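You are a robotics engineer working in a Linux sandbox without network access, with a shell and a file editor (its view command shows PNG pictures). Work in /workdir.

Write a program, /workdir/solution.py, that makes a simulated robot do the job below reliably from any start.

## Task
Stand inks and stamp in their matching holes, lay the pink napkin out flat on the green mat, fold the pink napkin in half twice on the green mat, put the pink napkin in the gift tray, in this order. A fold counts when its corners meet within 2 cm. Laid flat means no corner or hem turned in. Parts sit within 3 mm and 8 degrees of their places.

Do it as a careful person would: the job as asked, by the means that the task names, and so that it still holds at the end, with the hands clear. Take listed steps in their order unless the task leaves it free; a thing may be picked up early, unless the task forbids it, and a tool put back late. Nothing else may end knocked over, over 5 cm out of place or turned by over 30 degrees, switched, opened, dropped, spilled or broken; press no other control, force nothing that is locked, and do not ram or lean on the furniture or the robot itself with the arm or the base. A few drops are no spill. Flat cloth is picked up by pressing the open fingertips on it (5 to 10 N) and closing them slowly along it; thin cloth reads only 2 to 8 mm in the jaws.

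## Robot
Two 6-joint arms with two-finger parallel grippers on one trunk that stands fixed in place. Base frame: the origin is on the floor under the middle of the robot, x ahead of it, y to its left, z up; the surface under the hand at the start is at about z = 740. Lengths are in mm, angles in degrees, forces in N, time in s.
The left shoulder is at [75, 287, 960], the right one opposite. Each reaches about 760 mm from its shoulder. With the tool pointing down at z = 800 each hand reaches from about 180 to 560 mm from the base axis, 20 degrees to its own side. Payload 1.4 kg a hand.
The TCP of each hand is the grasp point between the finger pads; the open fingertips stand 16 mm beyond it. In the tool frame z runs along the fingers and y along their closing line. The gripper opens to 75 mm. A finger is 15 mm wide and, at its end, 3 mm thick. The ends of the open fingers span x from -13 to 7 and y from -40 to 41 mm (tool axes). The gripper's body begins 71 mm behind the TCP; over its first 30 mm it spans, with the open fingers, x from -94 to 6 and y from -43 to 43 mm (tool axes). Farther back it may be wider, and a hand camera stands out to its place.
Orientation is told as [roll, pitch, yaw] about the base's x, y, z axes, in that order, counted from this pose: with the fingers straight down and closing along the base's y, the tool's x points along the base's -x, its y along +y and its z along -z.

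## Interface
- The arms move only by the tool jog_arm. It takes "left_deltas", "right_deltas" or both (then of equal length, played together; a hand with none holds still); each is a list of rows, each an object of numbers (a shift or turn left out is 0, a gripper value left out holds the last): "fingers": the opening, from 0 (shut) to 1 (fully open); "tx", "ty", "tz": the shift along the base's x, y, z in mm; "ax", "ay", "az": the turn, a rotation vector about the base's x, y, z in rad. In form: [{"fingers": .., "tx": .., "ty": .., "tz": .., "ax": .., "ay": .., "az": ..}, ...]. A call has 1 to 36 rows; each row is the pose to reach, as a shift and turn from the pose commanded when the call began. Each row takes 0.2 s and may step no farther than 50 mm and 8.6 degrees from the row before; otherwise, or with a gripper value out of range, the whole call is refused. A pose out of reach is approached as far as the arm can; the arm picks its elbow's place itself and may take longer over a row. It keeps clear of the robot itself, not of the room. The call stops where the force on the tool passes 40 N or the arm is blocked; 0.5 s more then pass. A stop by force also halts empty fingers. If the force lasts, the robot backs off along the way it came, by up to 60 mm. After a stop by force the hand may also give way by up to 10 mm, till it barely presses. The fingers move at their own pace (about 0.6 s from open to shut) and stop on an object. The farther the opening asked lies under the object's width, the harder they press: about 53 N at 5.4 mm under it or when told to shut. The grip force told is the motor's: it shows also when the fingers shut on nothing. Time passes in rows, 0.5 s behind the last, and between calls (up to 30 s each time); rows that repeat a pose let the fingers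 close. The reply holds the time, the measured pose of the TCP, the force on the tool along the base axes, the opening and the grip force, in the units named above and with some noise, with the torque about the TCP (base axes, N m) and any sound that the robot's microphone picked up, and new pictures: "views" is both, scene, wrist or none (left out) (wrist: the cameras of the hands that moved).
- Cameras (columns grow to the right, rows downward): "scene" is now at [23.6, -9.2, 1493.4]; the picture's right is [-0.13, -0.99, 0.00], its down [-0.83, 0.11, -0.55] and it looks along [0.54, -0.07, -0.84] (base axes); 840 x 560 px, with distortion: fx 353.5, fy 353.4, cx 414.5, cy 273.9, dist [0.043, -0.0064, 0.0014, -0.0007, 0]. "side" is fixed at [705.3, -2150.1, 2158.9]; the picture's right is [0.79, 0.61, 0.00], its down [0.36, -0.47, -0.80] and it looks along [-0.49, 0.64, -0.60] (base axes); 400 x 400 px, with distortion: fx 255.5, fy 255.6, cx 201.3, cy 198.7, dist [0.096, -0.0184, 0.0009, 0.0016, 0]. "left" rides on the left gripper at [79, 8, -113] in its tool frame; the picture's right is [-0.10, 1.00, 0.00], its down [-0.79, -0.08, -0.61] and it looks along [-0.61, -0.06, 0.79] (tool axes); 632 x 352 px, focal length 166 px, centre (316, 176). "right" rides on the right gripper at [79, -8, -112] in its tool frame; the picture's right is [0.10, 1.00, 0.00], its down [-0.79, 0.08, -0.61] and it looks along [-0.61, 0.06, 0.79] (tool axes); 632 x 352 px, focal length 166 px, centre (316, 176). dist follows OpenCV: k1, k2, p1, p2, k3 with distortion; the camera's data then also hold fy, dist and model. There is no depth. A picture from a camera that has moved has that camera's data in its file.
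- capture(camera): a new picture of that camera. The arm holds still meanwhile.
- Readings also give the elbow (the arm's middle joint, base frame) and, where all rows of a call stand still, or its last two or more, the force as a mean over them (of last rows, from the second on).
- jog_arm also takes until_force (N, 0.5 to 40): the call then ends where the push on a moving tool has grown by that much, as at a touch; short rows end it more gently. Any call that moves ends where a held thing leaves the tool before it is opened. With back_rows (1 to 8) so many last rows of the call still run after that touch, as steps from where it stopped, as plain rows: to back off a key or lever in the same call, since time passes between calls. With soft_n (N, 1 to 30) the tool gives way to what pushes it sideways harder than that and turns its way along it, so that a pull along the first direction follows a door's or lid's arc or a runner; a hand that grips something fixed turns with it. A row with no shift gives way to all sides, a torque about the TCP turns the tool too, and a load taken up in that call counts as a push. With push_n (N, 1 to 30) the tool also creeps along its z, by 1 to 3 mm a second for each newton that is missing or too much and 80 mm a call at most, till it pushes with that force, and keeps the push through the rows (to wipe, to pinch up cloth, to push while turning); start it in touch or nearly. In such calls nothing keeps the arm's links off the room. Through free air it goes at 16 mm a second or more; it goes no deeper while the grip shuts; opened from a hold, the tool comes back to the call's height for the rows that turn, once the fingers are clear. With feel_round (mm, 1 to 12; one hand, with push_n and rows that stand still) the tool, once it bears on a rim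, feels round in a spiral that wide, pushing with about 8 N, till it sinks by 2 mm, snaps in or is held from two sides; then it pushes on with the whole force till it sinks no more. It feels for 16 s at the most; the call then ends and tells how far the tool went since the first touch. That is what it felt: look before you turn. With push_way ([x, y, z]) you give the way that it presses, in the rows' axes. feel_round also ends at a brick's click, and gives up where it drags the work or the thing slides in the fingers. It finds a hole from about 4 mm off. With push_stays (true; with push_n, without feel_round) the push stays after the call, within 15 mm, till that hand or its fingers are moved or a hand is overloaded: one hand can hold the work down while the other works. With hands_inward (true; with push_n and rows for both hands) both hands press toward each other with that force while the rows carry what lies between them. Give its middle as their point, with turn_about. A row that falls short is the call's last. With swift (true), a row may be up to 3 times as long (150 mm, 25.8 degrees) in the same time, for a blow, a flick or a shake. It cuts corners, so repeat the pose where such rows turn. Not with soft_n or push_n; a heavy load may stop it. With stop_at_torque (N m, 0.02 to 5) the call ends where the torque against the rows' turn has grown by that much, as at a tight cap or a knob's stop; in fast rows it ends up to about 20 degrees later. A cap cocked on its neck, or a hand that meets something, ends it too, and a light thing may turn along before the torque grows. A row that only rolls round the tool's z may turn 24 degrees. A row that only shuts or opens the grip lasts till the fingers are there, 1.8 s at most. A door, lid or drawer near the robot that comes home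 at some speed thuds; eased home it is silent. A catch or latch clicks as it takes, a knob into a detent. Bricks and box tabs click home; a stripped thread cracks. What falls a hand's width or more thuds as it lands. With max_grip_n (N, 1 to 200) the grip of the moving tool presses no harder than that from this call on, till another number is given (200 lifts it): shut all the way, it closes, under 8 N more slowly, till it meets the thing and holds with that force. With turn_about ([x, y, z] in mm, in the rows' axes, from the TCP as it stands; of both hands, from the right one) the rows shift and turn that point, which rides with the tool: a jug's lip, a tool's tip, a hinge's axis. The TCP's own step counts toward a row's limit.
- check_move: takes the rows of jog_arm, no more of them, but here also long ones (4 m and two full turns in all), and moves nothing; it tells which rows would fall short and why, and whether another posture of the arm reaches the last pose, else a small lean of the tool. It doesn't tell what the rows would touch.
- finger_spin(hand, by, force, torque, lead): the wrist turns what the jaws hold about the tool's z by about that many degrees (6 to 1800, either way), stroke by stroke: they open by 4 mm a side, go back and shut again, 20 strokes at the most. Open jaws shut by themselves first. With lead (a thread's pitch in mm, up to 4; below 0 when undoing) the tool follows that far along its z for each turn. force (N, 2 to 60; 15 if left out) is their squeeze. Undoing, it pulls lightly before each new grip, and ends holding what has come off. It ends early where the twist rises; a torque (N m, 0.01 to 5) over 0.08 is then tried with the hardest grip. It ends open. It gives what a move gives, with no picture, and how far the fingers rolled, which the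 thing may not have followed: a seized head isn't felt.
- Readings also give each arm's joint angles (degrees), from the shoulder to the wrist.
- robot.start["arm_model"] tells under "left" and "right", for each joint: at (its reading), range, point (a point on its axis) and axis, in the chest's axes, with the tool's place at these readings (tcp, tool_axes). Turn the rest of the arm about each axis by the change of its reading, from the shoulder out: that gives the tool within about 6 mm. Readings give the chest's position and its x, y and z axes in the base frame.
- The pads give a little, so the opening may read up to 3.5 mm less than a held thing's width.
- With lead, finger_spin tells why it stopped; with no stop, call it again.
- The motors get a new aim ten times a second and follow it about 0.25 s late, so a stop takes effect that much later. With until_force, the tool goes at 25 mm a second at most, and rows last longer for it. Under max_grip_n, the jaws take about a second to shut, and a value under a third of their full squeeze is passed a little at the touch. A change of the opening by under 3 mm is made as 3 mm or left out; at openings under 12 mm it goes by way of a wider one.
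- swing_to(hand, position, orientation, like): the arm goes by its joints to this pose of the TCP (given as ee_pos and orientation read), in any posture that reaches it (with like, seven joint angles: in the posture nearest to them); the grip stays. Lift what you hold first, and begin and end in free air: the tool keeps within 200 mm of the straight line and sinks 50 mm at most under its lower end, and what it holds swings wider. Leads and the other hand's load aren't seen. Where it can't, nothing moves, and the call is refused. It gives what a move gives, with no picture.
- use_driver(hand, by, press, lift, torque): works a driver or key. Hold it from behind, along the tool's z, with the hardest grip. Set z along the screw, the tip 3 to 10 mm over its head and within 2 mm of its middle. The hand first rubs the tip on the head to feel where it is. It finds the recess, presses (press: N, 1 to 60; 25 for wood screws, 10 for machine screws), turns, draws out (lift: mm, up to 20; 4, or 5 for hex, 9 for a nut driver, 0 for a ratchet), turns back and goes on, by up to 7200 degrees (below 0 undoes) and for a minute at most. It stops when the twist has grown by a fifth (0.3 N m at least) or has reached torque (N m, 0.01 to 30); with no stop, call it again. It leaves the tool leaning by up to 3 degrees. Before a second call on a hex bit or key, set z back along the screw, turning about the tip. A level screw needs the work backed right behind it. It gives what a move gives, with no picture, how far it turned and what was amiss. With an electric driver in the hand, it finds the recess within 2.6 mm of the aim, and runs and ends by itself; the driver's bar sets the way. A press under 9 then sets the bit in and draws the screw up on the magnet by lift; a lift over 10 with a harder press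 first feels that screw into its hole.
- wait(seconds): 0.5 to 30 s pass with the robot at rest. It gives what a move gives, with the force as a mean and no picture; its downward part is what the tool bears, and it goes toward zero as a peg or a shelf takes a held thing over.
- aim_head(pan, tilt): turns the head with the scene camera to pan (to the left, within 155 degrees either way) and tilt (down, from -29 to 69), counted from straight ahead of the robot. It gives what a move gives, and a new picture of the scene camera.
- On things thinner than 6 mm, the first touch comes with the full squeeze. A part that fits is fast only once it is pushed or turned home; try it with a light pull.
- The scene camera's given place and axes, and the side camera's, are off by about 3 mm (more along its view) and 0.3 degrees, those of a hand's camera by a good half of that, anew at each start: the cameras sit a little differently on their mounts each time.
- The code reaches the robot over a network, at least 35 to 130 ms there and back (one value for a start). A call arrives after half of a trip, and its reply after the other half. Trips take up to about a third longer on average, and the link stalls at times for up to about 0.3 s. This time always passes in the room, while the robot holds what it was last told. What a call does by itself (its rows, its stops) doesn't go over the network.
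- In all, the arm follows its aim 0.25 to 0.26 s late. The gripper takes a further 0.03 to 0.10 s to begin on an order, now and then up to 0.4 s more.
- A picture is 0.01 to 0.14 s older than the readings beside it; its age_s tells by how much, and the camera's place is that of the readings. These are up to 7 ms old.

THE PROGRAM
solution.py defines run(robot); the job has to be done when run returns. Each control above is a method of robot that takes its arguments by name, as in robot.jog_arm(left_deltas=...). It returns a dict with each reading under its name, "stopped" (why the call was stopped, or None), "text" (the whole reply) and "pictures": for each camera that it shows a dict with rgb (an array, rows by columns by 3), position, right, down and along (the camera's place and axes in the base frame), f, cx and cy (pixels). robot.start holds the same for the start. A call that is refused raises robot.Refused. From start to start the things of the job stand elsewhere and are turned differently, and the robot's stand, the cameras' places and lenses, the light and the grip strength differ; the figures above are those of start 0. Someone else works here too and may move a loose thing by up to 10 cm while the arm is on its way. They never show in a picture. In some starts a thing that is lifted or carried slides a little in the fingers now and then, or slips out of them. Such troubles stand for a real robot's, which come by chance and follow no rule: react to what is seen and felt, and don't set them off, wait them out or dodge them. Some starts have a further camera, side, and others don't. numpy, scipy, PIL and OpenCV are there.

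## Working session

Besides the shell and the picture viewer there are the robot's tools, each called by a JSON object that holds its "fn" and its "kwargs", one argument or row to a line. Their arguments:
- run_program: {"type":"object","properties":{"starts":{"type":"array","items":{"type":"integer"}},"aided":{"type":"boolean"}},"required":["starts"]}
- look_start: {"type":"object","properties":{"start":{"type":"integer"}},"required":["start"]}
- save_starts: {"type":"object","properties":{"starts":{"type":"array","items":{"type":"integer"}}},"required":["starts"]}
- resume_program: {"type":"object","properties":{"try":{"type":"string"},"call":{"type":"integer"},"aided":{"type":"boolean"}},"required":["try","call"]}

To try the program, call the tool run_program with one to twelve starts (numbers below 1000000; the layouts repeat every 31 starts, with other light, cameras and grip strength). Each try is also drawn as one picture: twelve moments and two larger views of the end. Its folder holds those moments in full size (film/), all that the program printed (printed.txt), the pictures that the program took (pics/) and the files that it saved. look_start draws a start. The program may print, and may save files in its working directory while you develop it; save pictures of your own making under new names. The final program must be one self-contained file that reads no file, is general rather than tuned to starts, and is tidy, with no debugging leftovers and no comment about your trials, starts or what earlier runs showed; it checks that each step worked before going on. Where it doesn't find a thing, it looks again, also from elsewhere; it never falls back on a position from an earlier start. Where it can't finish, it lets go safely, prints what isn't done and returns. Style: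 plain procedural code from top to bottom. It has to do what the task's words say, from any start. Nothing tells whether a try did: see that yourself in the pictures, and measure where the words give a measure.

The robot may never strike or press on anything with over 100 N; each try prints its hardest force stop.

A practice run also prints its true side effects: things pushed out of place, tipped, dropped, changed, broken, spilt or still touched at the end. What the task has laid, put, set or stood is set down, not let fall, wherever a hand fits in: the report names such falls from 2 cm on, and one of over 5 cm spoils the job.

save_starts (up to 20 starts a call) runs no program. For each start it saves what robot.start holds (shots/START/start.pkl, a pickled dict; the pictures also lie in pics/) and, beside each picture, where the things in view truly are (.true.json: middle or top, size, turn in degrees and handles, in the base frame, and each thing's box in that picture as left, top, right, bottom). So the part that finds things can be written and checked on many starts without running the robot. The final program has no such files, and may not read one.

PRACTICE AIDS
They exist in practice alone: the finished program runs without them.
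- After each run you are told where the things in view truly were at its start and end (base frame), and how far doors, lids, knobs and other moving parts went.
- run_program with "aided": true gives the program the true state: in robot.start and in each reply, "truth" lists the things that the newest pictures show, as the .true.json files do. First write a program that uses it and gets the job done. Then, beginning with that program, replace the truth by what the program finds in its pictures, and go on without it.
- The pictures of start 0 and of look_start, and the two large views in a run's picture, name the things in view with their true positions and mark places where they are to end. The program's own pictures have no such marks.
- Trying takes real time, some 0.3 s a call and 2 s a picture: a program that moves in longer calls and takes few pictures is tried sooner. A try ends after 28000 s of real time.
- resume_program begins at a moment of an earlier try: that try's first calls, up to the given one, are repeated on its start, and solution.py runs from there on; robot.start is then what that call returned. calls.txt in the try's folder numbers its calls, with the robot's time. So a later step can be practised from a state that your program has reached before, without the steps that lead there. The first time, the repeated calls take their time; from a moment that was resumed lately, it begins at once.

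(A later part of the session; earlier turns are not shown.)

```bash
cd /workdir/dev; cat p4_cloth.py
```

```text
# ---------------------------------------------------------------- seeing the napkin

NAPKIN = 312.0
CLOTH_Z = 744.0
SHUT_HAND = hand_points(10)
PRESS_REACH = (275.0, 690.0)


def resampled(line, spacing=2.0):
    closed = np.vstack([line, line[:1]])
    run = np.r_[0, np.cumsum(np.linalg.norm(np.diff(closed, axis=0), axis=1))]
    return np.stack([np.interp(np.arange(0, run[-1], spacing), run, closed[:, k]) for k in (0, 1)], 1)


def napkin_outline(pic, mat, z=CLOTH_Z):
    """The napkin's outline at a height, anticlockwise with a point every 2 mm, or None."""
    low = mat[:2] + [-300, -640]
    cells = low + 2.0 * np.moveaxis(np.indices((350, 600)), 0, -1)
    pixels = project(pic, np.dstack([cells, np.full(cells.shape[:2], z)]))
    mask = ((sample(likeness(pic, 'pink'), pixels) > 0.5) & in_picture(pic, pixels)).astype(np.uint8)
    mask = cv2.morphologyEx(cv2.morphologyEx(mask, cv2.MORPH_CLOSE, square(3)), cv2.MORPH_OPEN, square(3))
    line = max(cv2.findContours(mask, cv2.RETR_EXTERNAL, cv2.CHAIN_APPROX_NONE)[0], key=cv2.contourArea, default=None)
    if line is None or cv2.contourArea(line) < 1000:
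        return None
    line = low + 2.0 * line[:, 0, ::-1]
    line = resampled(gaussian_filter1d(line, 1.5, axis=0, mode='wrap')[::1 if area(line) > 0 else -1])
    outward = unit(np.roll(line, -2, 0) - np.roll(line, 2, 0))[:, ::-1] * [1, -1]
    offsets = np.arange(-7, 7.1, 1.0)
    scans = line[:, None] + outward[:, None] * offsets[:, None]
    colours = sample(smooth(pic, 0.7) / pic['white'], project(pic, np.dstack([scans, np.full(scans.shape[:2], z)])))
    pinkness = colours @ [1, -2, 1]
    fall = pinkness[:, :-4] - pinkness[:, 4:]
    weights = np.maximum(fall - 0.6 * fall.max(1, keepdims=True), 0) + 1e-9
    shifts = gaussian_filter1d(weights @ offsets[2:-2] / weights.sum(1), 1.5, mode='wrap')
    return resampled(line + outward * shifts[:, None])


def area(line):
    return cv2.contourArea(np.float32(line), True)


def depth_in(line, points):
    """How far points lie inside an outline."""
    line = np.float32(line[::2])
    return np.array([cv2.pointPolygonTest(line, (float(x), float(y)), True) for x, y in points[:, :2]])


def corner_at(line, index):
    """The corner near a point of the outline: its tip, its angle, its two edges' ways and how far they run straight."""
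    line = np.roll(line, -index, 0)
    ways, middles, runs = [], [], []
    for edge in (line, line[::-1]):
        middle = edge[4:22].mean(0)
        way = np.linalg.svd(edge[4:22] - middle)[2][0]
        way *= np.sign(way @ (middle - line[0]))
        run = 22
        while run < min(170, len(edge) // 2):
            chord = unit(edge[run] - edge[4])
            if np.abs((edge[4:run] - edge[4]) @ [chord[1], -chord[0]]).max() > 4:
                break
            run += 1
        ways, middles, runs = ways + [way], middles + [middle], runs + [2.0 * run]
    angle = (heading(ways[1]) - heading(ways[0])) % 360
    tip = line[0]
    if 50 < angle < 130:
        tip = middles[0] + ways[0] * np.linalg.solve(np.c_[ways[0], -ways[1]], middles[1] - middles[0])[0]
    return {'tip': tip, 'angle': angle, 'ways': ways, 'runs': runs, 'blunt': np.linalg.norm(line - tip, axis=1).min(),
            'index': index}


def corners_of(line):
    """All corners that stick out of the outline."""
    ahead, behind = unit(np.roll(line, -12, 0) - line), unit(line - np.roll(line, 12, 0))
    turn = np.degrees(np.arctan2(behind[:, 0] * ahead[:, 1] - behind[:, 1] * ahead[:, 0], (ahead * behind).sum(1)))
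    peaks = np.flatnonzero((turn == maximum_filter1d(turn, 21, mode='wrap')) & (turn > min(35, turn.max() - 1)))
    return [corner_at(line, index) for index in peaks]


def doubt(corner):
    """How unlike a flat corner of the napkin a corner of its outline is."""
    return abs(corner['angle'] - 90) + 3 * max(corner['blunt'] - 3, 0) + sum(max(90 - run, 0) for run in corner['runs']) / 4


def edge_doubt(line, first, second):
    """How unlike an edge of the napkin the outline is from one of its corners to another."""
    stretch = np.roll(line, -first['index'], 0)[:(second['index'] - first['index']) % len(line)]
    chord, surplus = second['tip'] - first['tip'], 2.0 * len(stretch) - 305
    bulge = np.ptp((stretch - first['tip']) @ unit([chord[1], -chord[0]]))
    return (doubt(first) + doubt(second) + bulge) / 2 + max(surplus, -0.3 * surplus) + max(np.linalg.norm(chord) - 315, 0)


def four_corners(line):
    """Where the four straight sides that fit an outline meet, anticlockwise from the far right."""
    box = cv2.boxPoints(cv2.minAreaRect(np.float32(line))).astype(float)
    box = box[np.argsort([(heading(corner - box.mean(0)) + 90) % 360 for corner in box])]
    sides = []
    for start, end in zip(box, np.roll(box, -1, 0)):
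        along, inward = to_frame(np.r_[start, np.radians(heading(end - start))], line).T
        size, breadth = np.linalg.norm(end - start), inward.max()
        near = line[(np.abs(along - size / 2) < 0.38 * size) & (inward < breadth / 4)]
        sides.append(cv2.fitLine(np.float32(near if len(near) > 5 else [start, end]), cv2.DIST_HUBER, 2, 0.01, 0.01).reshape(2, 2))
    return np.array([b + v * np.linalg.solve(np.c_[u, -v], b - a)[1] for (u, a), (v, b) in zip(np.roll(sides, 1, 0), sides)])


def frame_of(corners):
    ahead = unit(corners[0] + corners[1] - corners[2] - corners[3])
    left = unit(corners[1] + corners[2] - corners[0] - corners[3])
    return np.r_[corners.mean(0), np.radians(heading(ahead + [left[1], -left[0]]))]


def bluntness(line):
    """By how many mm an outline falls short of each of its four corners."""
    return np.linalg.norm(line[:, None] - four_corners(line), axis=2).min(0)


def roughness(line):
    """By how many mm the worst corner, hem or side of an outline falls short of the flat napkin's."""
    corners = four_corners(line)
    dent = depth_in(resampled(corners), line).max()
    notch = depth_in(resampled(cv2.convexHull(np.float32(line))[:, 0]), line).max()
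    short = NAPKIN - np.linalg.norm(corners - np.roll(corners, 1, 0), axis=1).min()
    return max(dent, 0.7 * bluntness(line).max(), notch, 0.7 * short, NAPKIN - area(line) / NAPKIN)


def look_at_napkin(S, sides=tuple(SIDES), z=CLOTH_Z):
    """Takes these hands out of the way and gives the napkin's outline."""
    withdraw(S, sides)
    pic = head_picture(S)
    line = napkin_outline(pic, S['mat'], z)
    keep(S, dict(pic, line=line), S.get('tag', ''))  #DEV
    naplog(S.get('tag', ''))  #DEV
    if line is None:
        raise Trouble('the napkin is not in view')
    return line


# ---------------------------------------------------------------- handling the napkin

def stance(S, side, xy, yaw, opening):
    """The cost and the lean with which a hand that faces yaw can press its fingertips on the table at a point."""
    points, best = hand_points(opening), (np.inf, None)
    for lean in sorted(range(-15, 55, 3), key=lambda lean: abs(lean - 4)):
        cost = abs(lean - 4) / 3
        if cost < best[0]:
            low, high = (tips_at(at(xy, MAT_Z + z), tool(yaw, lean)) for z in (-14, 60))
            spare = min(margin(S, side, *low), margin(S, side, *high))
            if spare > 3:
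                gap = min(room(S, side, low, points), room(S, side, high, points))
                best = min(best, (cost + 0.6 * max(12 - spare, 0) + max(8 - gap, 0) + 20 * max(-gap, 0), lean),
                           key=lambda entry: entry[0])
    return best


def bite_near(S, side, line, target, yaw=None, opening=34.0, inset=13.0):
    """The best (cost, point, yaw, lean) for pinching near a target with both fingertips on the napkin."""
    yaw = heading(target - arm_base(side)) if yaw is None else yaw
    spots = target + grid(np.arange(-57, 58, 3), np.arange(-57, 58, 3))
    spots = spots[depth_in(line, spots) > inset]
    best = (np.inf, None, None, None)
    for turn in sorted(range(-90, 91, 15), key=abs):
        if abs(turn) / 10 < best[0]:
            half = toward(yaw + turn + 90) * opening / 2
            good = spots[np.minimum(depth_in(line, spots + half), depth_in(line, spots - half)) > inset]
            if len(good):
                spot = good[np.linalg.norm(good - target, axis=1).argmin()]
                effort, lean = stance(S, side, spot, yaw + turn, opening)
                cost = effort + abs(turn) / 10 + max(np.linalg.norm(spot - target) - 36, 0) / 2
                best = min(best, (cost, spot, yaw + turn, lean), key=lambda entry: entry[0])
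    return best


def crowding(S, poses):
    gap = apart(S, poses)
    return max(15 - gap, 0) / 2 + 5 * max(3 - gap, 0)


def abreast(first, second):
    """The frame that has these points on its y axis, the first one to the left, and half their distance."""
    return np.r_[(first + second) / 2, np.radians(wrap(heading(first - second) - 90))], np.linalg.norm(first - second) / 2


def pressing(S, side, pose, force):
    """The pose to aim at so that the fingertips press straight down with a force where this pose puts them."""
    q = joints_for(S, side, *pose)
    heights = [p[2] + TIP * R[2, 2] for p, R in (forward(side, q + change) for change in 1e-3 * np.eye(7, 6))]
    return true_pose(side, S['model'][side], q - force * (np.array(heights[:6]) - heights[6]) / STIFFNESS)


def over(bites, height):
    """The poses that have the fingertips at a height over the mat at each (point, yaw, lean[, roll])."""
    return {side: tips_at(at(xy, MAT_Z + height), tool(*angles)) for side, (xy, *angles) in bites.items()}


def come_down(S, bites, opening, height=10.0):
    """Brings the open fingertips to just above the cloth, two hands from their own sides.  False if they did not get there."""
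    for side, (p, R) in over(bites, 70).items():
        if np.linalg.norm(p - S['aim'][side][0]) > 70:
            near = len(bites) == 2 and apart(S, over(bites, 70)) < 90
            if not travel(S, side, (p + near * np.array([-25, 80 * SIDES[side], 0]), R), fingers={side: opening}):
                return False
    way = {side: [over(bites, z)[side] for z in (55, 35)] for side in bites}
    if not (move(S, way, hold=1, fingers=dict.fromkeys(bites, opening)) and move(S, over(bites, height), step=15, hold=1)):
        return False
    settle(S, bites, 2, 3)
    return True


def press(S, bites, force):
    return move(S, {side: [pose, pressing(S, side, pose, force)] for side, pose in over(bites, 0).items()}, step=10, hold=2)


def press_at(S, bites, force):
    """Presses the open fingertips on the cloth, and sets them down anew where they have come to stand amiss."""
    aims = dict(bites)
    for count in range(4):
        while not press(S, aims, force) and force > 12:
            force *= 0.85
        misses = {side: tips(S, side) - xy for side, (xy, *_) in bites.items()}
        amiss = [side for side in bites if (np.abs(to_frame(np.r_[0, 0, np.radians(bites[side][1])], misses[side])) > [7, 5.5]).any()]
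        S['misses'] = (S['misses'] if count else []) + [[to_frame(np.r_[0, 0, np.radians(bites[side][1])], misses[side]).round().astype(int).tolist() for side in bites]]  #DEV
        if not amiss or count == 3:
            return
        move(S, over(aims, 9), step=10, hold=1)
        aims.update({side: (aims[side][0] - 0.7 * misses[side], *aims[side][1:]) for side in amiss})
        move(S, over(aims, 9), hold=1)


def pinch_once(S, bites, opening, force):
    if not come_down(S, bites, opening):
        return
    press_at(S, bites, force)
    for _ in range(10):
        rows = round(max(width(S, side) for side in bites) / 5) + 1
        steps = {side: np.linspace(width(S, side), 0, rows + 1)[1:] for side in bites}
        if grip(S, {side: np.where(step < 4, 0, step) for side, step in steps.items()}, rows=rows):
            break
        press(S, bites, force)
    move(S, {side: [pose, over(bites, 28)[side]] for side, pose in over(bites, 4).items()}, step=12, hold=1)
    say('pinch', opening, force, [(side[0], np.r_[tuple(b)].round().astype(int).tolist()) for side, b in bites.items()], S['misses'], [width(S, side) for side in bites])  #DEV


def pinch(S, bites, opening, force, middle=None):
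    """Presses the open fingertips on the cloth at each (point, yaw, lean), shuts them and lifts a little.

    A hand that comes up empty tries again wider and harder, and a little nearer to the middle if that is given.
    """
    pinch_once(S, bites, opening, force)
    again = {side: (xy if middle is None else xy + 9 * unit(middle - xy), *angles)
             for side, (xy, *angles) in bites.items() if not holds_cloth(S, side)}
    if again:
        pinch_once(S, again, min(opening + 10, 74), force + 4)
    return all(holds_cloth(S, side) for side in bites)


def holds_cloth(S, side):
    return 0.9 < width(S, side) < 22


def tips(S, side):
    p, R = hand(S, side)
    return (p + TIP * R[:, 2])[:2]


def aloft(S, side, xy, z, yaw=None):
    """The pose with the fingertips at a point, or as near to it as the arm reaches."""
    xy = np.array(xy[:2], float)
    while not (found := reaching(S, side, at(xy, z), yaw, np.interp(xy[0], (270, 310), (-8, 2)), 6)):
        xy -= 5 * unit(xy - arm_base(side) - 450 * unit(xy - arm_base(side)))
    return tips_at(at(xy, z), tool(*found))


def frames_round(S, turns):
    return grid(np.arange(230, 720, 5), S['mat'][1] + np.arange(-420, 150, 5), np.radians(turns))


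def in_frames(frames, points):
    """The same points laid out in each of many frames."""
    c, s = np.cos(frames[:, 2:]), np.sin(frames[:, 2:])
    u, v = np.array(points, float).T
    return np.dstack([frames[:, :1] + c * u - s * v, frames[:, 1:2] + s * u + c * v])


def oblong(back, front, half):
    return np.array([(back, -half), (front, -half), (front, half), (back, half)], float)


def frame_costs(S, frames, footprint, reaches, on_mat=0.0, extra=0.0):
    """For each frame, how badly a footprint keeps clear of the tray and these (side, point, limit) are in reach."""
    covered = in_frames(frames, resampled(np.array(footprint, float), 25))
    gaps = off_tray(S, covered)
    cost = extra + 2 * np.maximum(S['mat'][:2] + [-205, -420] - covered, 0).max((1, 2))
    cost += on_mat * np.maximum(np.abs(to_frame(S['mat'], in_frames(frames, footprint))) - MAT_SIZE / 2 + 25, 0).max(1).sum(1)
    cost += 0.3 * np.maximum(25 - gaps.min(1), 0) ** 2 + 40 * (gaps < 1).sum(1)
    for side, point, limit in reaches:
        point = in_frames(frames, [point])[:, 0]
        far = np.linalg.norm(point - arm_base(side), axis=1)
        cost += np.maximum(far - limit, 0) ** 2 / 100 + np.maximum(260 - far, 0) + np.maximum(265 - point[:, 0], 0)
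    return cost


def best_frame(S, frames, *wishes):
    return frames[frame_costs(S, frames, *wishes).argmin()]


def lift(S, goals, length):
    """Takes the hands that hold the napkin up to these poses; two hands turn about their middle."""
    def spread_of(poses):
        spots = np.array([p + TIP * R[:, 2] for p, R in poses])[:, :2]
        return spots.mean(0), spots - spots.mean(0)
< truncated lines 312-347 >
...S, stage(middle, top + 20), hold=1)
        settle(S, holds, 4, 1)
        lack = abs(holds['left'][0]) + wider - abreast(tips(S, 'left'), tips(S, 'right'))[1]
        if lack > 7:
            wider -= lack + 5
            break
    move(S, stage(run, top), step=26, hold=3)
    naplog('up run %d wider %d' % (run, wider))  #DEV
    late = 0.6 * (run - length)
    stages = [stage(late + (run - late) * share, MAT_Z + 24 + (top - MAT_Z - 24) * share) for share in (0.8, 0.6, 0.4, 0.2, 0)]
    return (move(S, {side: [poses[side] for poses in stages + [stage(0, MAT_Z + 16)]] for side in holds}, step=26, hold=1)
            and all(holds_cloth(S, side) for side in holds))


def release(S, sides=tuple(SIDES), opening=40.0, height=6.0):
    """Lets go of the napkin on the table.  What still hangs from a hand is first brought down over the mat."""
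    def heights(z):
        return {side: (at(S['aim'][side][0], z - TIP * S['aim'][side][1][2, 2]), S['aim'][side][1]) for side in sides}

    empty = [side for side in sides if width(S, side) > 22]
    withdraw(S, empty)
    sides = [side for side in sides if side not in empty]
    if any(hand(S, side)[0][2] > MAT_Z + 75 for side in sides):
        spots = {side: S['mat'][:2] + [-30, -80 + 100 * SIDES[side] * (len(sides) - 1)] for side in sides}
        move(S, {side: [aloft(S, side, spot, z) for z in (max(S['aim'][side][0][2], 900), 800)] for side, spot in spots.items()}, step=28)
    if sides:
        move(S, heights(MAT_Z + height), step=14, hold=1)
        grip(S, dict.fromkeys(sides, opening))
        move(S, heights(MAT_Z + 70), step=22)


# ---------------------------------------------------------------- laying the napkin out flat

def flat_place(S, ahead):
    """The frame for the flat napkin, so far ahead of the mat's middle."""
    frames = grid([S['mat'][0] + ahead], S['mat'][1] + np.arange(-130, 60, 4), np.radians([-6, -3, 0, 3, 6]))
    return best_frame(S, frames, oblong(-157, 157, 157), [(side, (0, 135 * sign), 450) for side, sign in SIDES.items()],
                      4.0, 200 * np.abs(frames[:, 2]))


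def lay_out(S, way, half, twists, slack):
    """Lays the napkin from both hands on the mat, trailing away from the robot (way 1) or toward it, and lets go."""
    place = flat_place(S, -24 * way)
    origin = from_frame(place, [way * (14 - NAPKIN / 2), 0], 0)
    frame = np.r_[np.clip(origin[0], 270, 660), origin[1], place[2] + np.radians(90 - 90 * way)]
    holds = {side: (sign * way * half, np.degrees(place[2]) + twists[side]) for side, sign in SIDES.items()}
    say('lay out', way, frame, round(half), twists, slack)  #DEV
    if lay(S, frame, NAPKIN - 14, holds, slack):
        S['let go at'] = [tips(S, side) for side in SIDES]
        half = abreast(*S['let go at'])[1]

        def poses(out, z, force=0):
            spots = {side: from_frame(frame, [0, sign * way * (half + out)], 0) for side, sign in SIDES.items()}
            return {side: pressing(S, side, aloft(S, side, spots[side], MAT_Z + z, holds[side][1]), force) for side in SIDES}

        move(S, poses(-4, 0, 2), step=8, hold=1)
        move(S, poses(20, 0, 2), step=4.4, fingers=dict.fromkeys(SIDES, np.linspace(0, 38, 7)[1:]), hold=2)
        move(S, poses(20, 60), step=20)


def trail_from_corner(S, line, loose):
    """Lays the napkin along its diagonal from a corner in the right hand.  Gives the outline, or None."""
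    options = [(doubt(corner) / 2, corner['tip']) for corner in corners_of(line)] + [(-30, tip) for tip in loose]
    for count in range(2):
        bites = [(cost + 15 * S['dice'].random(), bite_near(S, 'right', line, target))
                 for cost, target in sorted(options, key=lambda option: option[0])[:5]]
        cost, (effort, *bite) = min(bites, key=lambda entry: entry[0] + entry[1][0])
        frame = best_frame(S, frames_round(S, np.arange(40, 101, 10)), [(0, 0), (260, -130), (430, 0), (260, 150)],
                           [('right', (0, 0), 350), ('right', (490, 0), 590), ('left', (270, -60), 500)])
        if not (effort < np.inf and pinch(S, {'right': bite}, 34, 6, line.mean(0)) and lay(S, frame, 400, {'right': (0, None)})):
            return None
        S['tag'] = 'kite'  #DEV
        line = look_at_napkin(S, ['left'])
        far = np.linalg.norm(line - tips(S, 'right'), axis=1)
        say('kite', frame, far.max())  #DEV
        if far.max() > 330 or count:
            return line
        release(S)
        options = [(0, line[far.argmax()])]


def open_out(S, line, loose):
    """Trails the napkin from one corner, takes what looks like the next one in the left hand, and lays it from both."""
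    line = trail_from_corner(S, line, loose)
    if line is None or not holds_cloth(S, 'right'):
        return
    held, options = tips(S, 'right'), []
    axis = np.r_[held, np.radians(heading(line[np.linalg.norm(line - held, axis=1).argmax()] - held))]
    for corner in corners_of(line):
        ahead, aside = to_frame(axis, line[corner['index']])
        if ahead > 100 and abs(aside) > 25:
            cost, *bite = bite_near(S, 'left', line, corner['tip'])
            if cost < np.inf:
                cost += max(crowding(S, {'left': over({'left': bite}, z)['left'], 'right': S['aim']['right']}) for z in (0, 70))
                cost += abs(np.hypot(ahead, aside) - 285) / 2 + doubt(corner) / 4 - min(abs(aside), 100) / 4
                options.append((cost, bite))
            say('shoulder', line[corner['index']], round(ahead), round(aside), round(corner['angle']), round(min(cost, 999)))  #DEV
    cost, bite = min(options, key=lambda option: option[0], default=(np.inf, None))
    if cost < 100 and pinch(S, {'left': bite}, 34, 6, line.mean(0)):
        half = np.clip(abreast(tips(S, 'left'), held)[1] - 10, 95, 125)
        lay_out(S, -1, half, dict.fromkeys(SIDES, 0), 70)


def edge_bites(S, line, most):
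    """Bites for both hands at the two corners that are likeliest to be neighbours, or None if that costs too much."""
    pairs, best = [], (most, None)
    for first, second in itertools.permutations(corners_of(line), 2):
        ends = [first['tip'], second['tip']]
        if np.linalg.norm(ends[0] - ends[1]) > 225:
            again = all(any(np.linalg.norm(end - spot) < 80 for spot in S['let go at']) for end in ends)
            pairs.append((edge_doubt(line, first, second) + 22 * again + 8 * S['dice'].random(), ends))
    for cost, ends in sorted(pairs, key=lambda pair: pair[0]):
        for corners in (ends, ends[::-1]):
            yaw = np.degrees(abreast(*corners)[0][2])
            if abs(yaw) < 105 and cost + abs(yaw) / 8 < best[0]:
                found = {side: bite_near(S, side, line, corner, yaw) for side, corner in zip(SIDES, corners)}
                total = cost + abs(yaw) / 8 + found['left'][0] + found['right'][0]
                if total < best[0]:
                    bites = {side: found[side][1:] for side in SIDES}
                    best = min(best, (total + max(crowding(S, over(bites, z)) for z in (0, 70)), bites), key=lambda entry: entry[0])
    say('edge', round(best[0]), [round(pair[0]) for pair in sorted(pairs, key=lambda pair: pair[0])[:4]], best[1] and [(int(np.linalg.norm(corners_true(S) - b[0], axis=1).argmin()), round(np.linalg.norm(corners_true(S) - b[0], axis=1).min())) for b in best[1].values()])  #DEV
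    return best[1]


def spread(S, line, opened):
    """Takes the napkin by two corners and lays it out on the mat.  False if none are found."""
    bites = edge_bites(S, line, 200 if opened else 95)
    if bites and pinch(S, bites, 34, 8, line.mean(0)):
        start, half = abreast(tips(S, 'left'), tips(S, 'right'))
        twists = {side: wrap(bites[side][1] - np.degrees(start[2])) for side in SIDES}
        taut = opened and half > 115
        lay_out(S, np.sign(to_frame(start, line.mean(0))[0]), half if taut else max(half - 8, 95), twists, 0 if taut else 50)
    return bool(bites)


def lift_off(S, sides=tuple(SIDES)):
    poses = {side: hand(S, side) for side in sides}
    move(S, {side: [(p + UP * 3, R), (p + UP * 50, R)] for side, (p, R) in poses.items()}, step=18)


def strokes(S, ways, opening):
    """The bites at the start and at the end of each hand's (start, end) on the cloth, for those hands that get there."""
    starts, ends = {}, {}
    for side, (start, end) in ways.items():
        options = []
        for yaw in -SIDES[side] * np.array([0, 25, 50, 75]):
            (cost, lean), (later, leaned) = stance(S, side, start, yaw, opening), stance(S, side, end, yaw, opening)
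            options.append((cost + later + abs(yaw) / 10, yaw, lean, leaned))
        cost, yaw, lean, leaned = min(options, key=lambda option: option[0])
        if cost < 100:
            starts[side], ends[side] = (start, yaw, lean), (end, yaw, leaned)
    return starts, ends


def drag(S, ways, force):
    """Presses both hands on the cloth and slides each from its start to its end.  False if that is out of reach."""
    starts, ends = strokes(S, ways, 24)
    if len(starts) < 2:
        return False
    if come_down(S, starts, 24) and press(S, starts, force):
        move(S, {side: pressing(S, side, pose, force) for side, pose in over(ends, 0).items()}, step=8, hold=2)
        say('dragged', [np.r_[ends[side][0] - starts[side][0], tips(S, side) - ends[side][0]].round().astype(int).tolist() for side in SIDES], flat_errors(S))  #DEV
    lift_off(S)
    return True


def corner_for(side, way):
    """Which of the four corners is a hand's at the napkin's far (way 1) or near (-1) end."""
    return {('right', 1): 0, ('left', 1): 1, ('left', -1): 2, ('right', -1): 3}[side, way]


def slide(S, line, ahead):
    """Slides the napkin by its two leading corners to so far ahead of the mat's middle, which draws it smooth."""
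    corners, most = four_corners(line), max(abs(ahead) + 6, 40)
    front, back = PRESS_REACH[1] - NAPKIN / 2, PRESS_REACH[0] + NAPKIN / 2
    now, goal = frame_of(corners), flat_place(S, np.clip(S['mat'][0] + ahead, back - most, front + most) - S['mat'][0])
    way, inset, ways = 1 if now[0] < goal[0] else -1, max(30, goal[0] - front, back - goal[0]), {}
    for side, sign in SIDES.items():
        spot = to_frame(now, corners[corner_for(side, way)]) - [way * inset, sign * 38]
        ways[side] = from_frame(now, spot, 0)[:2], from_frame(goal, spot + [0, sign * 8], 0)[:2]
    say('slide', ahead, now, goal, round(inset))  #DEV
    return drag(S, ways, 4)


def comb(S, line, way):
    """Slides the far (way 1) or near (-1) hem off the mat and back over its edge, which turns out what is tucked under."""
    S['tag'] = 'out'  #DEV
    return slide(S, line, 60 * way) and slide(S, look_at_napkin(S), -16 * way)


def square_up(S, line, skew):
    """Stretches the shorter diagonal.  skew: by how much the one from the far right corner is the longer."""
    corners, ways = four_corners(line), {}
    for side, sign in SIDES.items():
        tip = corners[corner_for(side, sign * np.sign(skew))]
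        outward = unit(tip - corners.mean(0))
        ways[side] = tip - 50 * outward, tip - (44 - 0.5 * min(abs(skew), 30)) * outward
    return drag(S, ways, 7)


def iron(S, line, corners, raised=0.0):
    """Brushes each hand's corner outward with the shut fingertips, just above the cloth, and presses it flat."""
    spots, blunt, ways = four_corners(line), bluntness(line), {}
    for side, k in corners.items():
        inward = unit(spots.mean(0) - spots[k])
        ways[side] = spots[k] + inward * max(44, 2 * blunt[k] + 20), spots[k] + inward * 11
    starts, ends = strokes(S, ways, 0)
    before = corners_true(S), nap()[:, 2] - 742  #DEV
    if starts and come_down(S, starts, 0, raised + 7):
        move(S, over(ends, raised + 4.5), step=6, hold=1)
        low = [miss(S, side).round().astype(int).tolist() for side in ends]  #DEV
        press(S, ends, 6)
        say('ironed', corners, [int(np.linalg.norm(before[0] - ends[side][0], axis=1).argmin()) for side in ends], low, [(tips(S, side) - ends[side][0]).round().astype(int).tolist() for side in ends], (corners_true(S) - before[0]).round().astype(int).tolist(), before[1].round(), (nap()[:, 2] - 742).round())  #DEV
    if starts:
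        lift_off(S, starts)


def touch_up(S, line, rough, done):
    """Does the next thing that can smooth a napkin that lies nearly flat, and gives its name.  None if nothing is left."""
    corners, blunt = four_corners(line), bluntness(line)
    skew = np.linalg.norm(corners[0] - corners[2]) - np.linalg.norm(corners[1] - corners[3])
    worse = 1 if blunt[:2].max() > blunt[2:].max() else -1
    say('blunt', blunt.round(), 'skew %.0f' % skew, 'own', [int(np.linalg.norm(corners_true(S) - c, axis=1).argmin()) for c in corners])  #DEV
    inward = 1 if corners[:, 0].mean() < S['mat'][0] else -1
    pulled = 'pull' in done and off_rim(S['mat'], line).max() < 0 or done.count('pull') > 2
    for way in (inward, -inward)[:1 + pulled]:
        if ('iron', way) not in done:
            iron(S, line, {side: corner_for(side, way) for side in SIDES})
            return 'iron', way
    if not pulled and slide(S, line, 24 * inward):
        return 'pull'
    if abs(skew) > 9 and rough < 14 and done.count('stretch') < 2 and square_up(S, line, skew):
        return 'stretch'
    for way, least in ((worse, 5.8), (-worse, 8.5)):
        if rough > least and ('comb', way) not in done and comb(S, line, way):
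            return 'comb', way
    return None


def lay_flat(S, loose=()):
    """Works on the napkin till it lies flat on the mat.  Gives its outline and the plan for the first fold.

    loose lists places where the napkin's own corners are known to lie.
    """
    spreads, done = [], []
    for count in range(80):
        line = look_at_napkin(S)
        fill = area(line) / NAPKIN ** 2
        rough = roughness(line) if fill > 0.8 else np.inf
        say('RESULT', S.get('tag'), flat_errors(S), 'area %.3f rough %.1f' % (fill, rough), 'depth', depth_in(line, corners_true(S)).round(), 'z', (nap()[:, 2] - 742).round())  #DEV
        near = rough < (45 if spreads.count(True) > 1 else 26) and np.linalg.norm(line.mean(0) - flat_place(S, 0)[:2]) < 100
        if near and (step := touch_up(S, line, rough, done)):
            done.append(step)
            S['tag'] = step if isinstance(step, str) else step[0] + 'NF'[step[1] > 0]  #DEV
            continue
        if rough < 8 + max(count - 12, 0) / 10 and off_rim(S['mat'], line).max() < 0:
            plan = plan_first_fold(S, line)
            if plan[0] < 200 + 10 * count:
                return line, plan
        if fill > 0.45 and spreads.count(False) < 3 and len(spreads) < 10 and spread(S, line, fill > 0.8):
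            spreads.append(bool(fill > 0.8))
        else:
            open_out(S, line, loose)
            spreads, loose = [], ()
        S['tag'] = 'open' if not spreads else 'spread' if spreads[-1] else 'hang'  #DEV
        done = []
        release(S)
    raise Trouble('the napkin does not come to lie flat')
```

```bash
cd /workdir/dev; cat p7_main.py; cat p6_tray.py; cat exp65.py; cat build.py
```

```text
# ---------------------------------------------------------------- the job

def pack_napkin(S, undone):
    """Folds the napkin and puts it in the tray, and carries the tray back to where it stood."""
    for _ in range(3):
        make_room(S)
        line = fold_twice(S)
        checkpoint(S, 'twice%d' % DEV['calls'])  #DEV
        undone[:] = STEPS[3:]
        if put_in_tray(S, line):
            checkpoint(S, 'in')  #DEV
            break
        undone[:] = STEPS[1:]
        take_out(S)
    else:
        raise Trouble('the napkin does not come to lie neatly in the tray')
    undone[:] = STEPS[4:]
    if not move_tray(S, S['tray home'], 16, loaded=True):
        raise Trouble('the tray cannot be carried back')
    S['tag'] = 'home'  #DEV
    line = look_at_napkin(S, z=CLOTH_Z + 4)
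    judged(S, line)  #DEV
    undone[:] = [] if lies_in_tray(S, line) else STEPS[3:4]


STEPS = ['standing the inks and the stamp in their holes', 'laying the napkin flat', 'folding it twice',
         'putting it in the tray', 'leaving the tray in its place']


def run(robot):
    robot = Wrap(robot)  #DEV
    S = begin(robot)
    undone = list(STEPS)
    try:
        get_ready(S)
        checkpoint(S, 'ready')  #DEV
        stand_parts(S)
        checkpoint(S, 'parts')  #DEV
        undone.pop(0)
        pack_napkin(S, undone)
    except (Trouble, robot.Refused) as trouble:
        print('Trouble:', trouble)
        release(S, [side for side in SIDES if 'mat' in S and holds_cloth(S, side)])
    except Exception: print(traceback.format_exc())  #DEV
    withdraw(S)
    print('Not done: ' + '; '.join(undone) if undone else 'Done.')
    print(' \n' * 1100)  #DEV


# ---------------------------------------------------------------- moving the tray, and putting the napkin in it

# Where the tray can be held: (u, v) on a wall and the wall's way in degrees.
WALL_GRIPS = ([(u, v, way) for u in (-103, 103) for v in (-45, -15, 20, 60, 105) for way in (-90, 90)]
              + [(u, 138, way) for u in (-60, 0, 60) for way in (0, 180)])
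WALL_OPENING = 20.0
# The way of the fingertips in towing the packet in, as (distance from the middle of the tray's floor, height).
TOW = ((180, 50), (100, 52), (20, 36), (-50, 20), (-106, 16))


def with_tray(S, frame):
    """The scene as it would be with the tray in another frame."""
    scene = dict(S, tray=frame)
    scene['feet'] = {colour: hole_place(scene, colour) for colour in S['placed']}
    return scene


def on_wall(frame, hold, height):
    """The left hand's pose with its fingertips astride the tray's wall, at a height over the rim."""
    u, v, way, lean = hold
    return tips_at(from_frame(frame, [u, v], RIM_Z + height), tool(np.degrees(frame[2]) + way, lean))


def way_between(start, goal, count):
    return np.linspace(start, np.r_[goal[:2], start[2] + wrap(goal[2] - start[2], 2 * np.pi)], count)


def wall_grip(S, goal, packet=None):
    """The best (cost, hold) for carrying the tray to a frame, with the fingers clear of a packet that lies in it."""
    points = hand_points(WALL_OPENING)
    points, best = points[points[:, 2] < -20], (np.inf, None)
    scenes = [with_tray(S, frame) for frame in way_between(S['tray'], goal, 3)]
    for u, v, way in WALL_GRIPS:
        bias = np.hypot(u, v + 30) / 6 - 17 + abs(v + 30) / 15
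        if packet is not None:
            bias += 3 * max(22 - np.linalg.norm(packet - from_frame(S['tray'], [u, v], 0)[:2], axis=1).min(), 0)
        for lean in sorted(range(-15, 42, 4), key=lambda lean: abs(lean - 5)):
            cost = bias + abs(lean - 5) / 5
            for scene in scenes:
                if cost < best[0]:
                    cost += max(strain(scene, 'left', on_wall(scene['tray'], (u, v, way, lean), z), points) for z in (-16, 40))
            best = min(best, (cost, (u, v, way, lean)), key=lambda entry: entry[0])
    return best


def carry_tray(S, goal, packet=None):
    """Lifts the tray a little by its wall and sets it down in another frame."""
    cost, hold = wall_grip(S, goal, packet)
    say('carry tray', S['tray'] * [1, 1, 57.3], goal * [1, 1, 57.3], cost, hold)  #DEV
    frames = way_between(S['tray'], goal, 6)
    if cost > 150 or not travel(S, 'left', on_wall(frames[0], hold, 15), hold=1, fingers={'left': WALL_OPENING}):
        return
    settle(S, ['left'], 2, 3)
    move(S, {'left': on_wall(frames[0], hold, -15)}, step=10, hold=1)
    settle(S, ['left'], 2.5, 2)
    if miss(S, 'left')[2] < 6:
        grip(S, {'left': [13, 7, 0, 0]}, rows=4)
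        say('wall', width(S, 'left'), miss(S, 'left'))  #DEV
        if (0.9 < width(S, 'left') < 9 and move(S, {'left': on_wall(frames[0], hold, 3)}, step=6, hold=1)
                and move(S, {'left': [on_wall(frame, hold, 3) for frame in frames[1:]]}, step=12, turn=3, hold=2)):
            settle(S, ['left'], 3, 2)
        p, R = S['aim']['left']
        move(S, {'left': (at(p, on_wall(goal, hold, -17)[0][2]), R)}, step=6, hold=2)
    let_go(S, 'left', WALL_OPENING)


def move_tray(S, goal, within=12.0, loaded=False):
    """Brings the tray to a frame and checks that it got there.  loaded: the folded napkin lies in it."""
    for count in range(5):
        pic = look_for_tray(S)
        off = S['tray'] - goal
        say('tray off', off[:2], wrap(np.degrees(off[2])))  #DEV
        if np.linalg.norm(off[:2]) < within and abs(wrap(np.degrees(off[2]))) < within / 2:
            return True
        if count < 4:
            packet = napkin_outline(pic, S['mat'], FLOOR_Z + 10) if loaded else None
            steps = [frame for frame in way_between(S['tray'], goal, 4)[:0:-1] if wall_grip(S, frame, packet)[0] < 90]
            carry_tray(S, steps[0] if steps else goal, packet)
    return False


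def tray_faults(S, frames):
    """By how many mm the tray, in each of these frames, would come too near the wall, the trunk or the table's edge."""
    rim = in_frames(frames, oblong(-TRAY_HALF[0], *TRAY_HALF))
    return np.maximum([rim[..., 1].max(1) - S['mat'][1] - WALL_FROM_MAT + 25, TRUNK_X + 25 - rim[..., 0].min(1),
                       S['mat'][0] - 165 - frames[:, 0]], 0).sum(0)


def make_room(S):
    """Moves the tray to the left where it, or what stands in it, is in the way of the work on the mat."""
    def lack(frames):
        rim = in_frames(frames, oblong(-TRAY_HALF[0], *TRAY_HALF))[..., 1].min(1)
        holes = in_frames(frames, list(HOLES.values()))[..., 1].min(1)
        return np.maximum(max(S['mat'][1] + 200, 130) - rim, max(S['mat'][1] + 230, 230) - holes)

    if lack(S['tray'][None])[0] > 0:
        changes = grid([-40, 0, 40], np.arange(10, 330, 10), np.radians(np.arange(-90, 91, 10)))
        frames = S['tray'] + changes
        costs = 2 * np.maximum(lack(frames) + 25, 0) + 5 * tray_faults(S, frames) + np.abs(changes) @ [0.1, 0.1, 12]
        move_tray(S, min(frames[np.argsort(costs)[:12]], key=lambda frame: wall_grip(S, frame)[0] // 20), 20)


def closed_corner(line):
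    """The frame at the packet's near left corner, where all its layers join; its x runs along the diagonal."""
    corners = four_corners(line)
    middle = corners.mean(0)
    corner = corners[((corners - middle) @ toward(115)).argmax()]
    frame = np.r_[corner, np.radians(heading(middle - corner))]
    return np.r_[from_frame(frame, [to_frame(frame, line)[:, 0].min(), 0], 0)[:2], frame[2]]


def towing(S, frame, ahead, height):
    """The pose of the left hand with its fingertips on a frame's x axis, and closing along it."""
    point, yaw = from_frame(frame, [ahead, 0], MAT_Z + height), wrap(np.degrees(frame[2]) + 110, 180) - 20
    return max((tips_at(point, tool(yaw, lean)) for lean in range(4, 42, 2)), key=lambda pose: min(margin(S, 'left', *pose), 8))


def nip(S, corner, inside):
    """Grips the packet's corner: one finger rests on it, and the other one comes up to that from outside."""
    openings = np.linspace(inside + 10, 0, 7)
    above = [towing(S, corner, inside - openings[0] / 2, height) for height in (50, 15)]
    if not (travel(S, 'left', above[0], hold=1, fingers={'left': openings[0]}) and move(S, {'left': above[1]}, step=15, hold=1)):
        return False
    settle(S, ['left'], 2, 3)
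    a = nap()  #DEV
    poses = [pressing(S, 'left', towing(S, corner, inside - opening / 2, 2), 2.5) for opening in openings]
    move(S, {'left': poses[0]}, step=8, hold=2)
    if not move(S, {'left': poses[1:]}, hold=2, fingers={'left': openings[1:]}):
        grip(S, {'left': 0})
    say('nip', inside, corner * [1, 1, 57.3], width(S, 'left'), to_frame(corner, tips(S, 'left')), gaps().max(), (to_frame(corner, nap()) - to_frame(corner, a)).T.round().tolist())  #DEV
    return move(S, {'left': towing(S, corner, inside - 8, 12)}, step=8, hold=1) and holds_cloth(S, 'left')


def lane(tray, slant):
    """The frame in the middle of the tray's floor whose x runs to one (slant 1) or the other (-1) of its free corners."""
    return np.r_[from_frame(tray, FLOOR_MIDDLE, 0)[:2], tray[2] + np.radians(90 + 45 * slant)]


def dock(S, corner):
    """The frame for the tray that has a free corner just before the packet's corner, and the slant of the lane from there."""
    options = []
    for swerve, slant in grid(np.arange(-40, 21, 4), [-1, 1]):
        way = corner[2] + np.radians(swerve)
        turn = way - np.radians(90 + 45 * slant)
        frame = np.r_[from_frame(np.r_[from_frame(np.r_[corner[:2], way], [-190, 0], 0)[:2], turn], -FLOOR_MIDDLE, 0)[:2], turn]
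        cost = abs(swerve) / 2 + abs(wrap(np.degrees(turn - S['tray'][2]))) / 15 + tray_faults(S, frame[None])[0] / 2
        cost += strain(with_tray(S, frame), 'left', towing(S, lane(frame, slant), *TOW[-1]), hand_points(20))
        options.append((cost, frame, slant, swerve))
    say('dock', [(round(c), (f * [1, 1, 57.3]).round().tolist(), int(w), int(v)) for c, f, w, v in sorted(options, key=lambda o: o[0])[:3]])  #DEV
    options = sorted(options, key=lambda option: option[0])[:5]
    return min(options, key=lambda option: option[0] + min(wall_grip(S, option[1])[0], 60))[1:3]


def put_in_tray(S, line):
    """Brings the tray up to the packet, and tows that by its closed corner over the wall.  True if it lies neatly inside."""
    for inside in (25, 28, 25, 31):
        look_for_tray(S)
        frame, slant = dock(S, closed_corner(line))
        if not move_tray(S, frame, 14):
            raise Trouble('the tray cannot be brought up to the napkin')
        line = look_at_napkin(S, z=CLOTH_Z + 4)
        checkpoint(S, 'staged%d' % DEV['calls'])  #DEV
        S['last'] = lane(S['tray'], slant)  #DEV
        if misfit(line, 158, 156) > 22:
            return False
        if nip(S, closed_corner(line), inside):
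            move(S, {'left': [towing(S, lane(S['tray'], slant), *stage) for stage in TOW]}, step=10, turn=4, hold=2)
        release(S, ['left'], 20, 12)
        S['tag'] = 'tray'  #DEV
        line = look_at_napkin(S, z=CLOTH_Z + 4)
        judged(S, line)  #DEV
        if off_tray(S, line).min() < 1:
            return lies_in_tray(S, line)
    return False


def lies_in_tray(S, line):
    say('in tray', within_floor(S, line).min().round(), misfit(line, 160, 156))  #DEV
    return within_floor(S, line).min() > -12 and misfit(line, 160, 156) < 30


def take_out(S):
    """Lifts a napkin that has come to lie badly off the tray, and lays it on the mat."""
    for _ in range(4):
        look_for_tray(S)
        line = look_at_napkin(S)
        if off_tray(S, line).min() > 0:
            return
        cost, *bite = bite_near(S, 'left', line, line.mean(0) + S['dice'].normal(0, 15, 2))
        frame = best_frame(S, frames_round(S, np.arange(0, 360, 30)), oblong(0, 300, 80), [('left', (0, 0), 500), ('left', (330, 0), 520)])
        if cost < np.inf and pinch(S, {'left': bite}, 34, 6):
            lay(S, frame, 330, {'left': (0, None)})
        release(S)
DEV['limit']=2150
_pack=pack_napkin
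def pack_napkin(S,undone):
    _pack(S,undone);say('FINISHED',undone)
    while time.time()-DEV['T0']<1450:
        take_out(S);_pack(S,undone);say('FINISHED',undone)
import sys,base64,zlib,pickle,glob
# build.py exp.py [checkpoint.pkl]
s=''.join(open(f).read() for f in sorted(glob.glob('/workdir/dev/p[0-9]_*.py')))
if sys.argv[1]=='final':
    s=''.join(l for l in s.splitlines(True) if '#DEV' not in l)
else:
    s+=open('/workdir/dev/harness.py').read()+open('/workdir/dev/explib.py').read()
    if len(sys.argv)>2:
        b=open(sys.argv[2],'rb').read()
        s+='RESUME = %r\n'%base64.b64encode(zlib.compress(b)).decode()
        print('resume at call',pickle.loads(b)[1])
    if sys.argv[1]!='dev': s+=open('/workdir/dev/'+sys.argv[1]).read()
compile(s,'solution.py','exec')
open('/workdir/solution.py','w').write(s)
```

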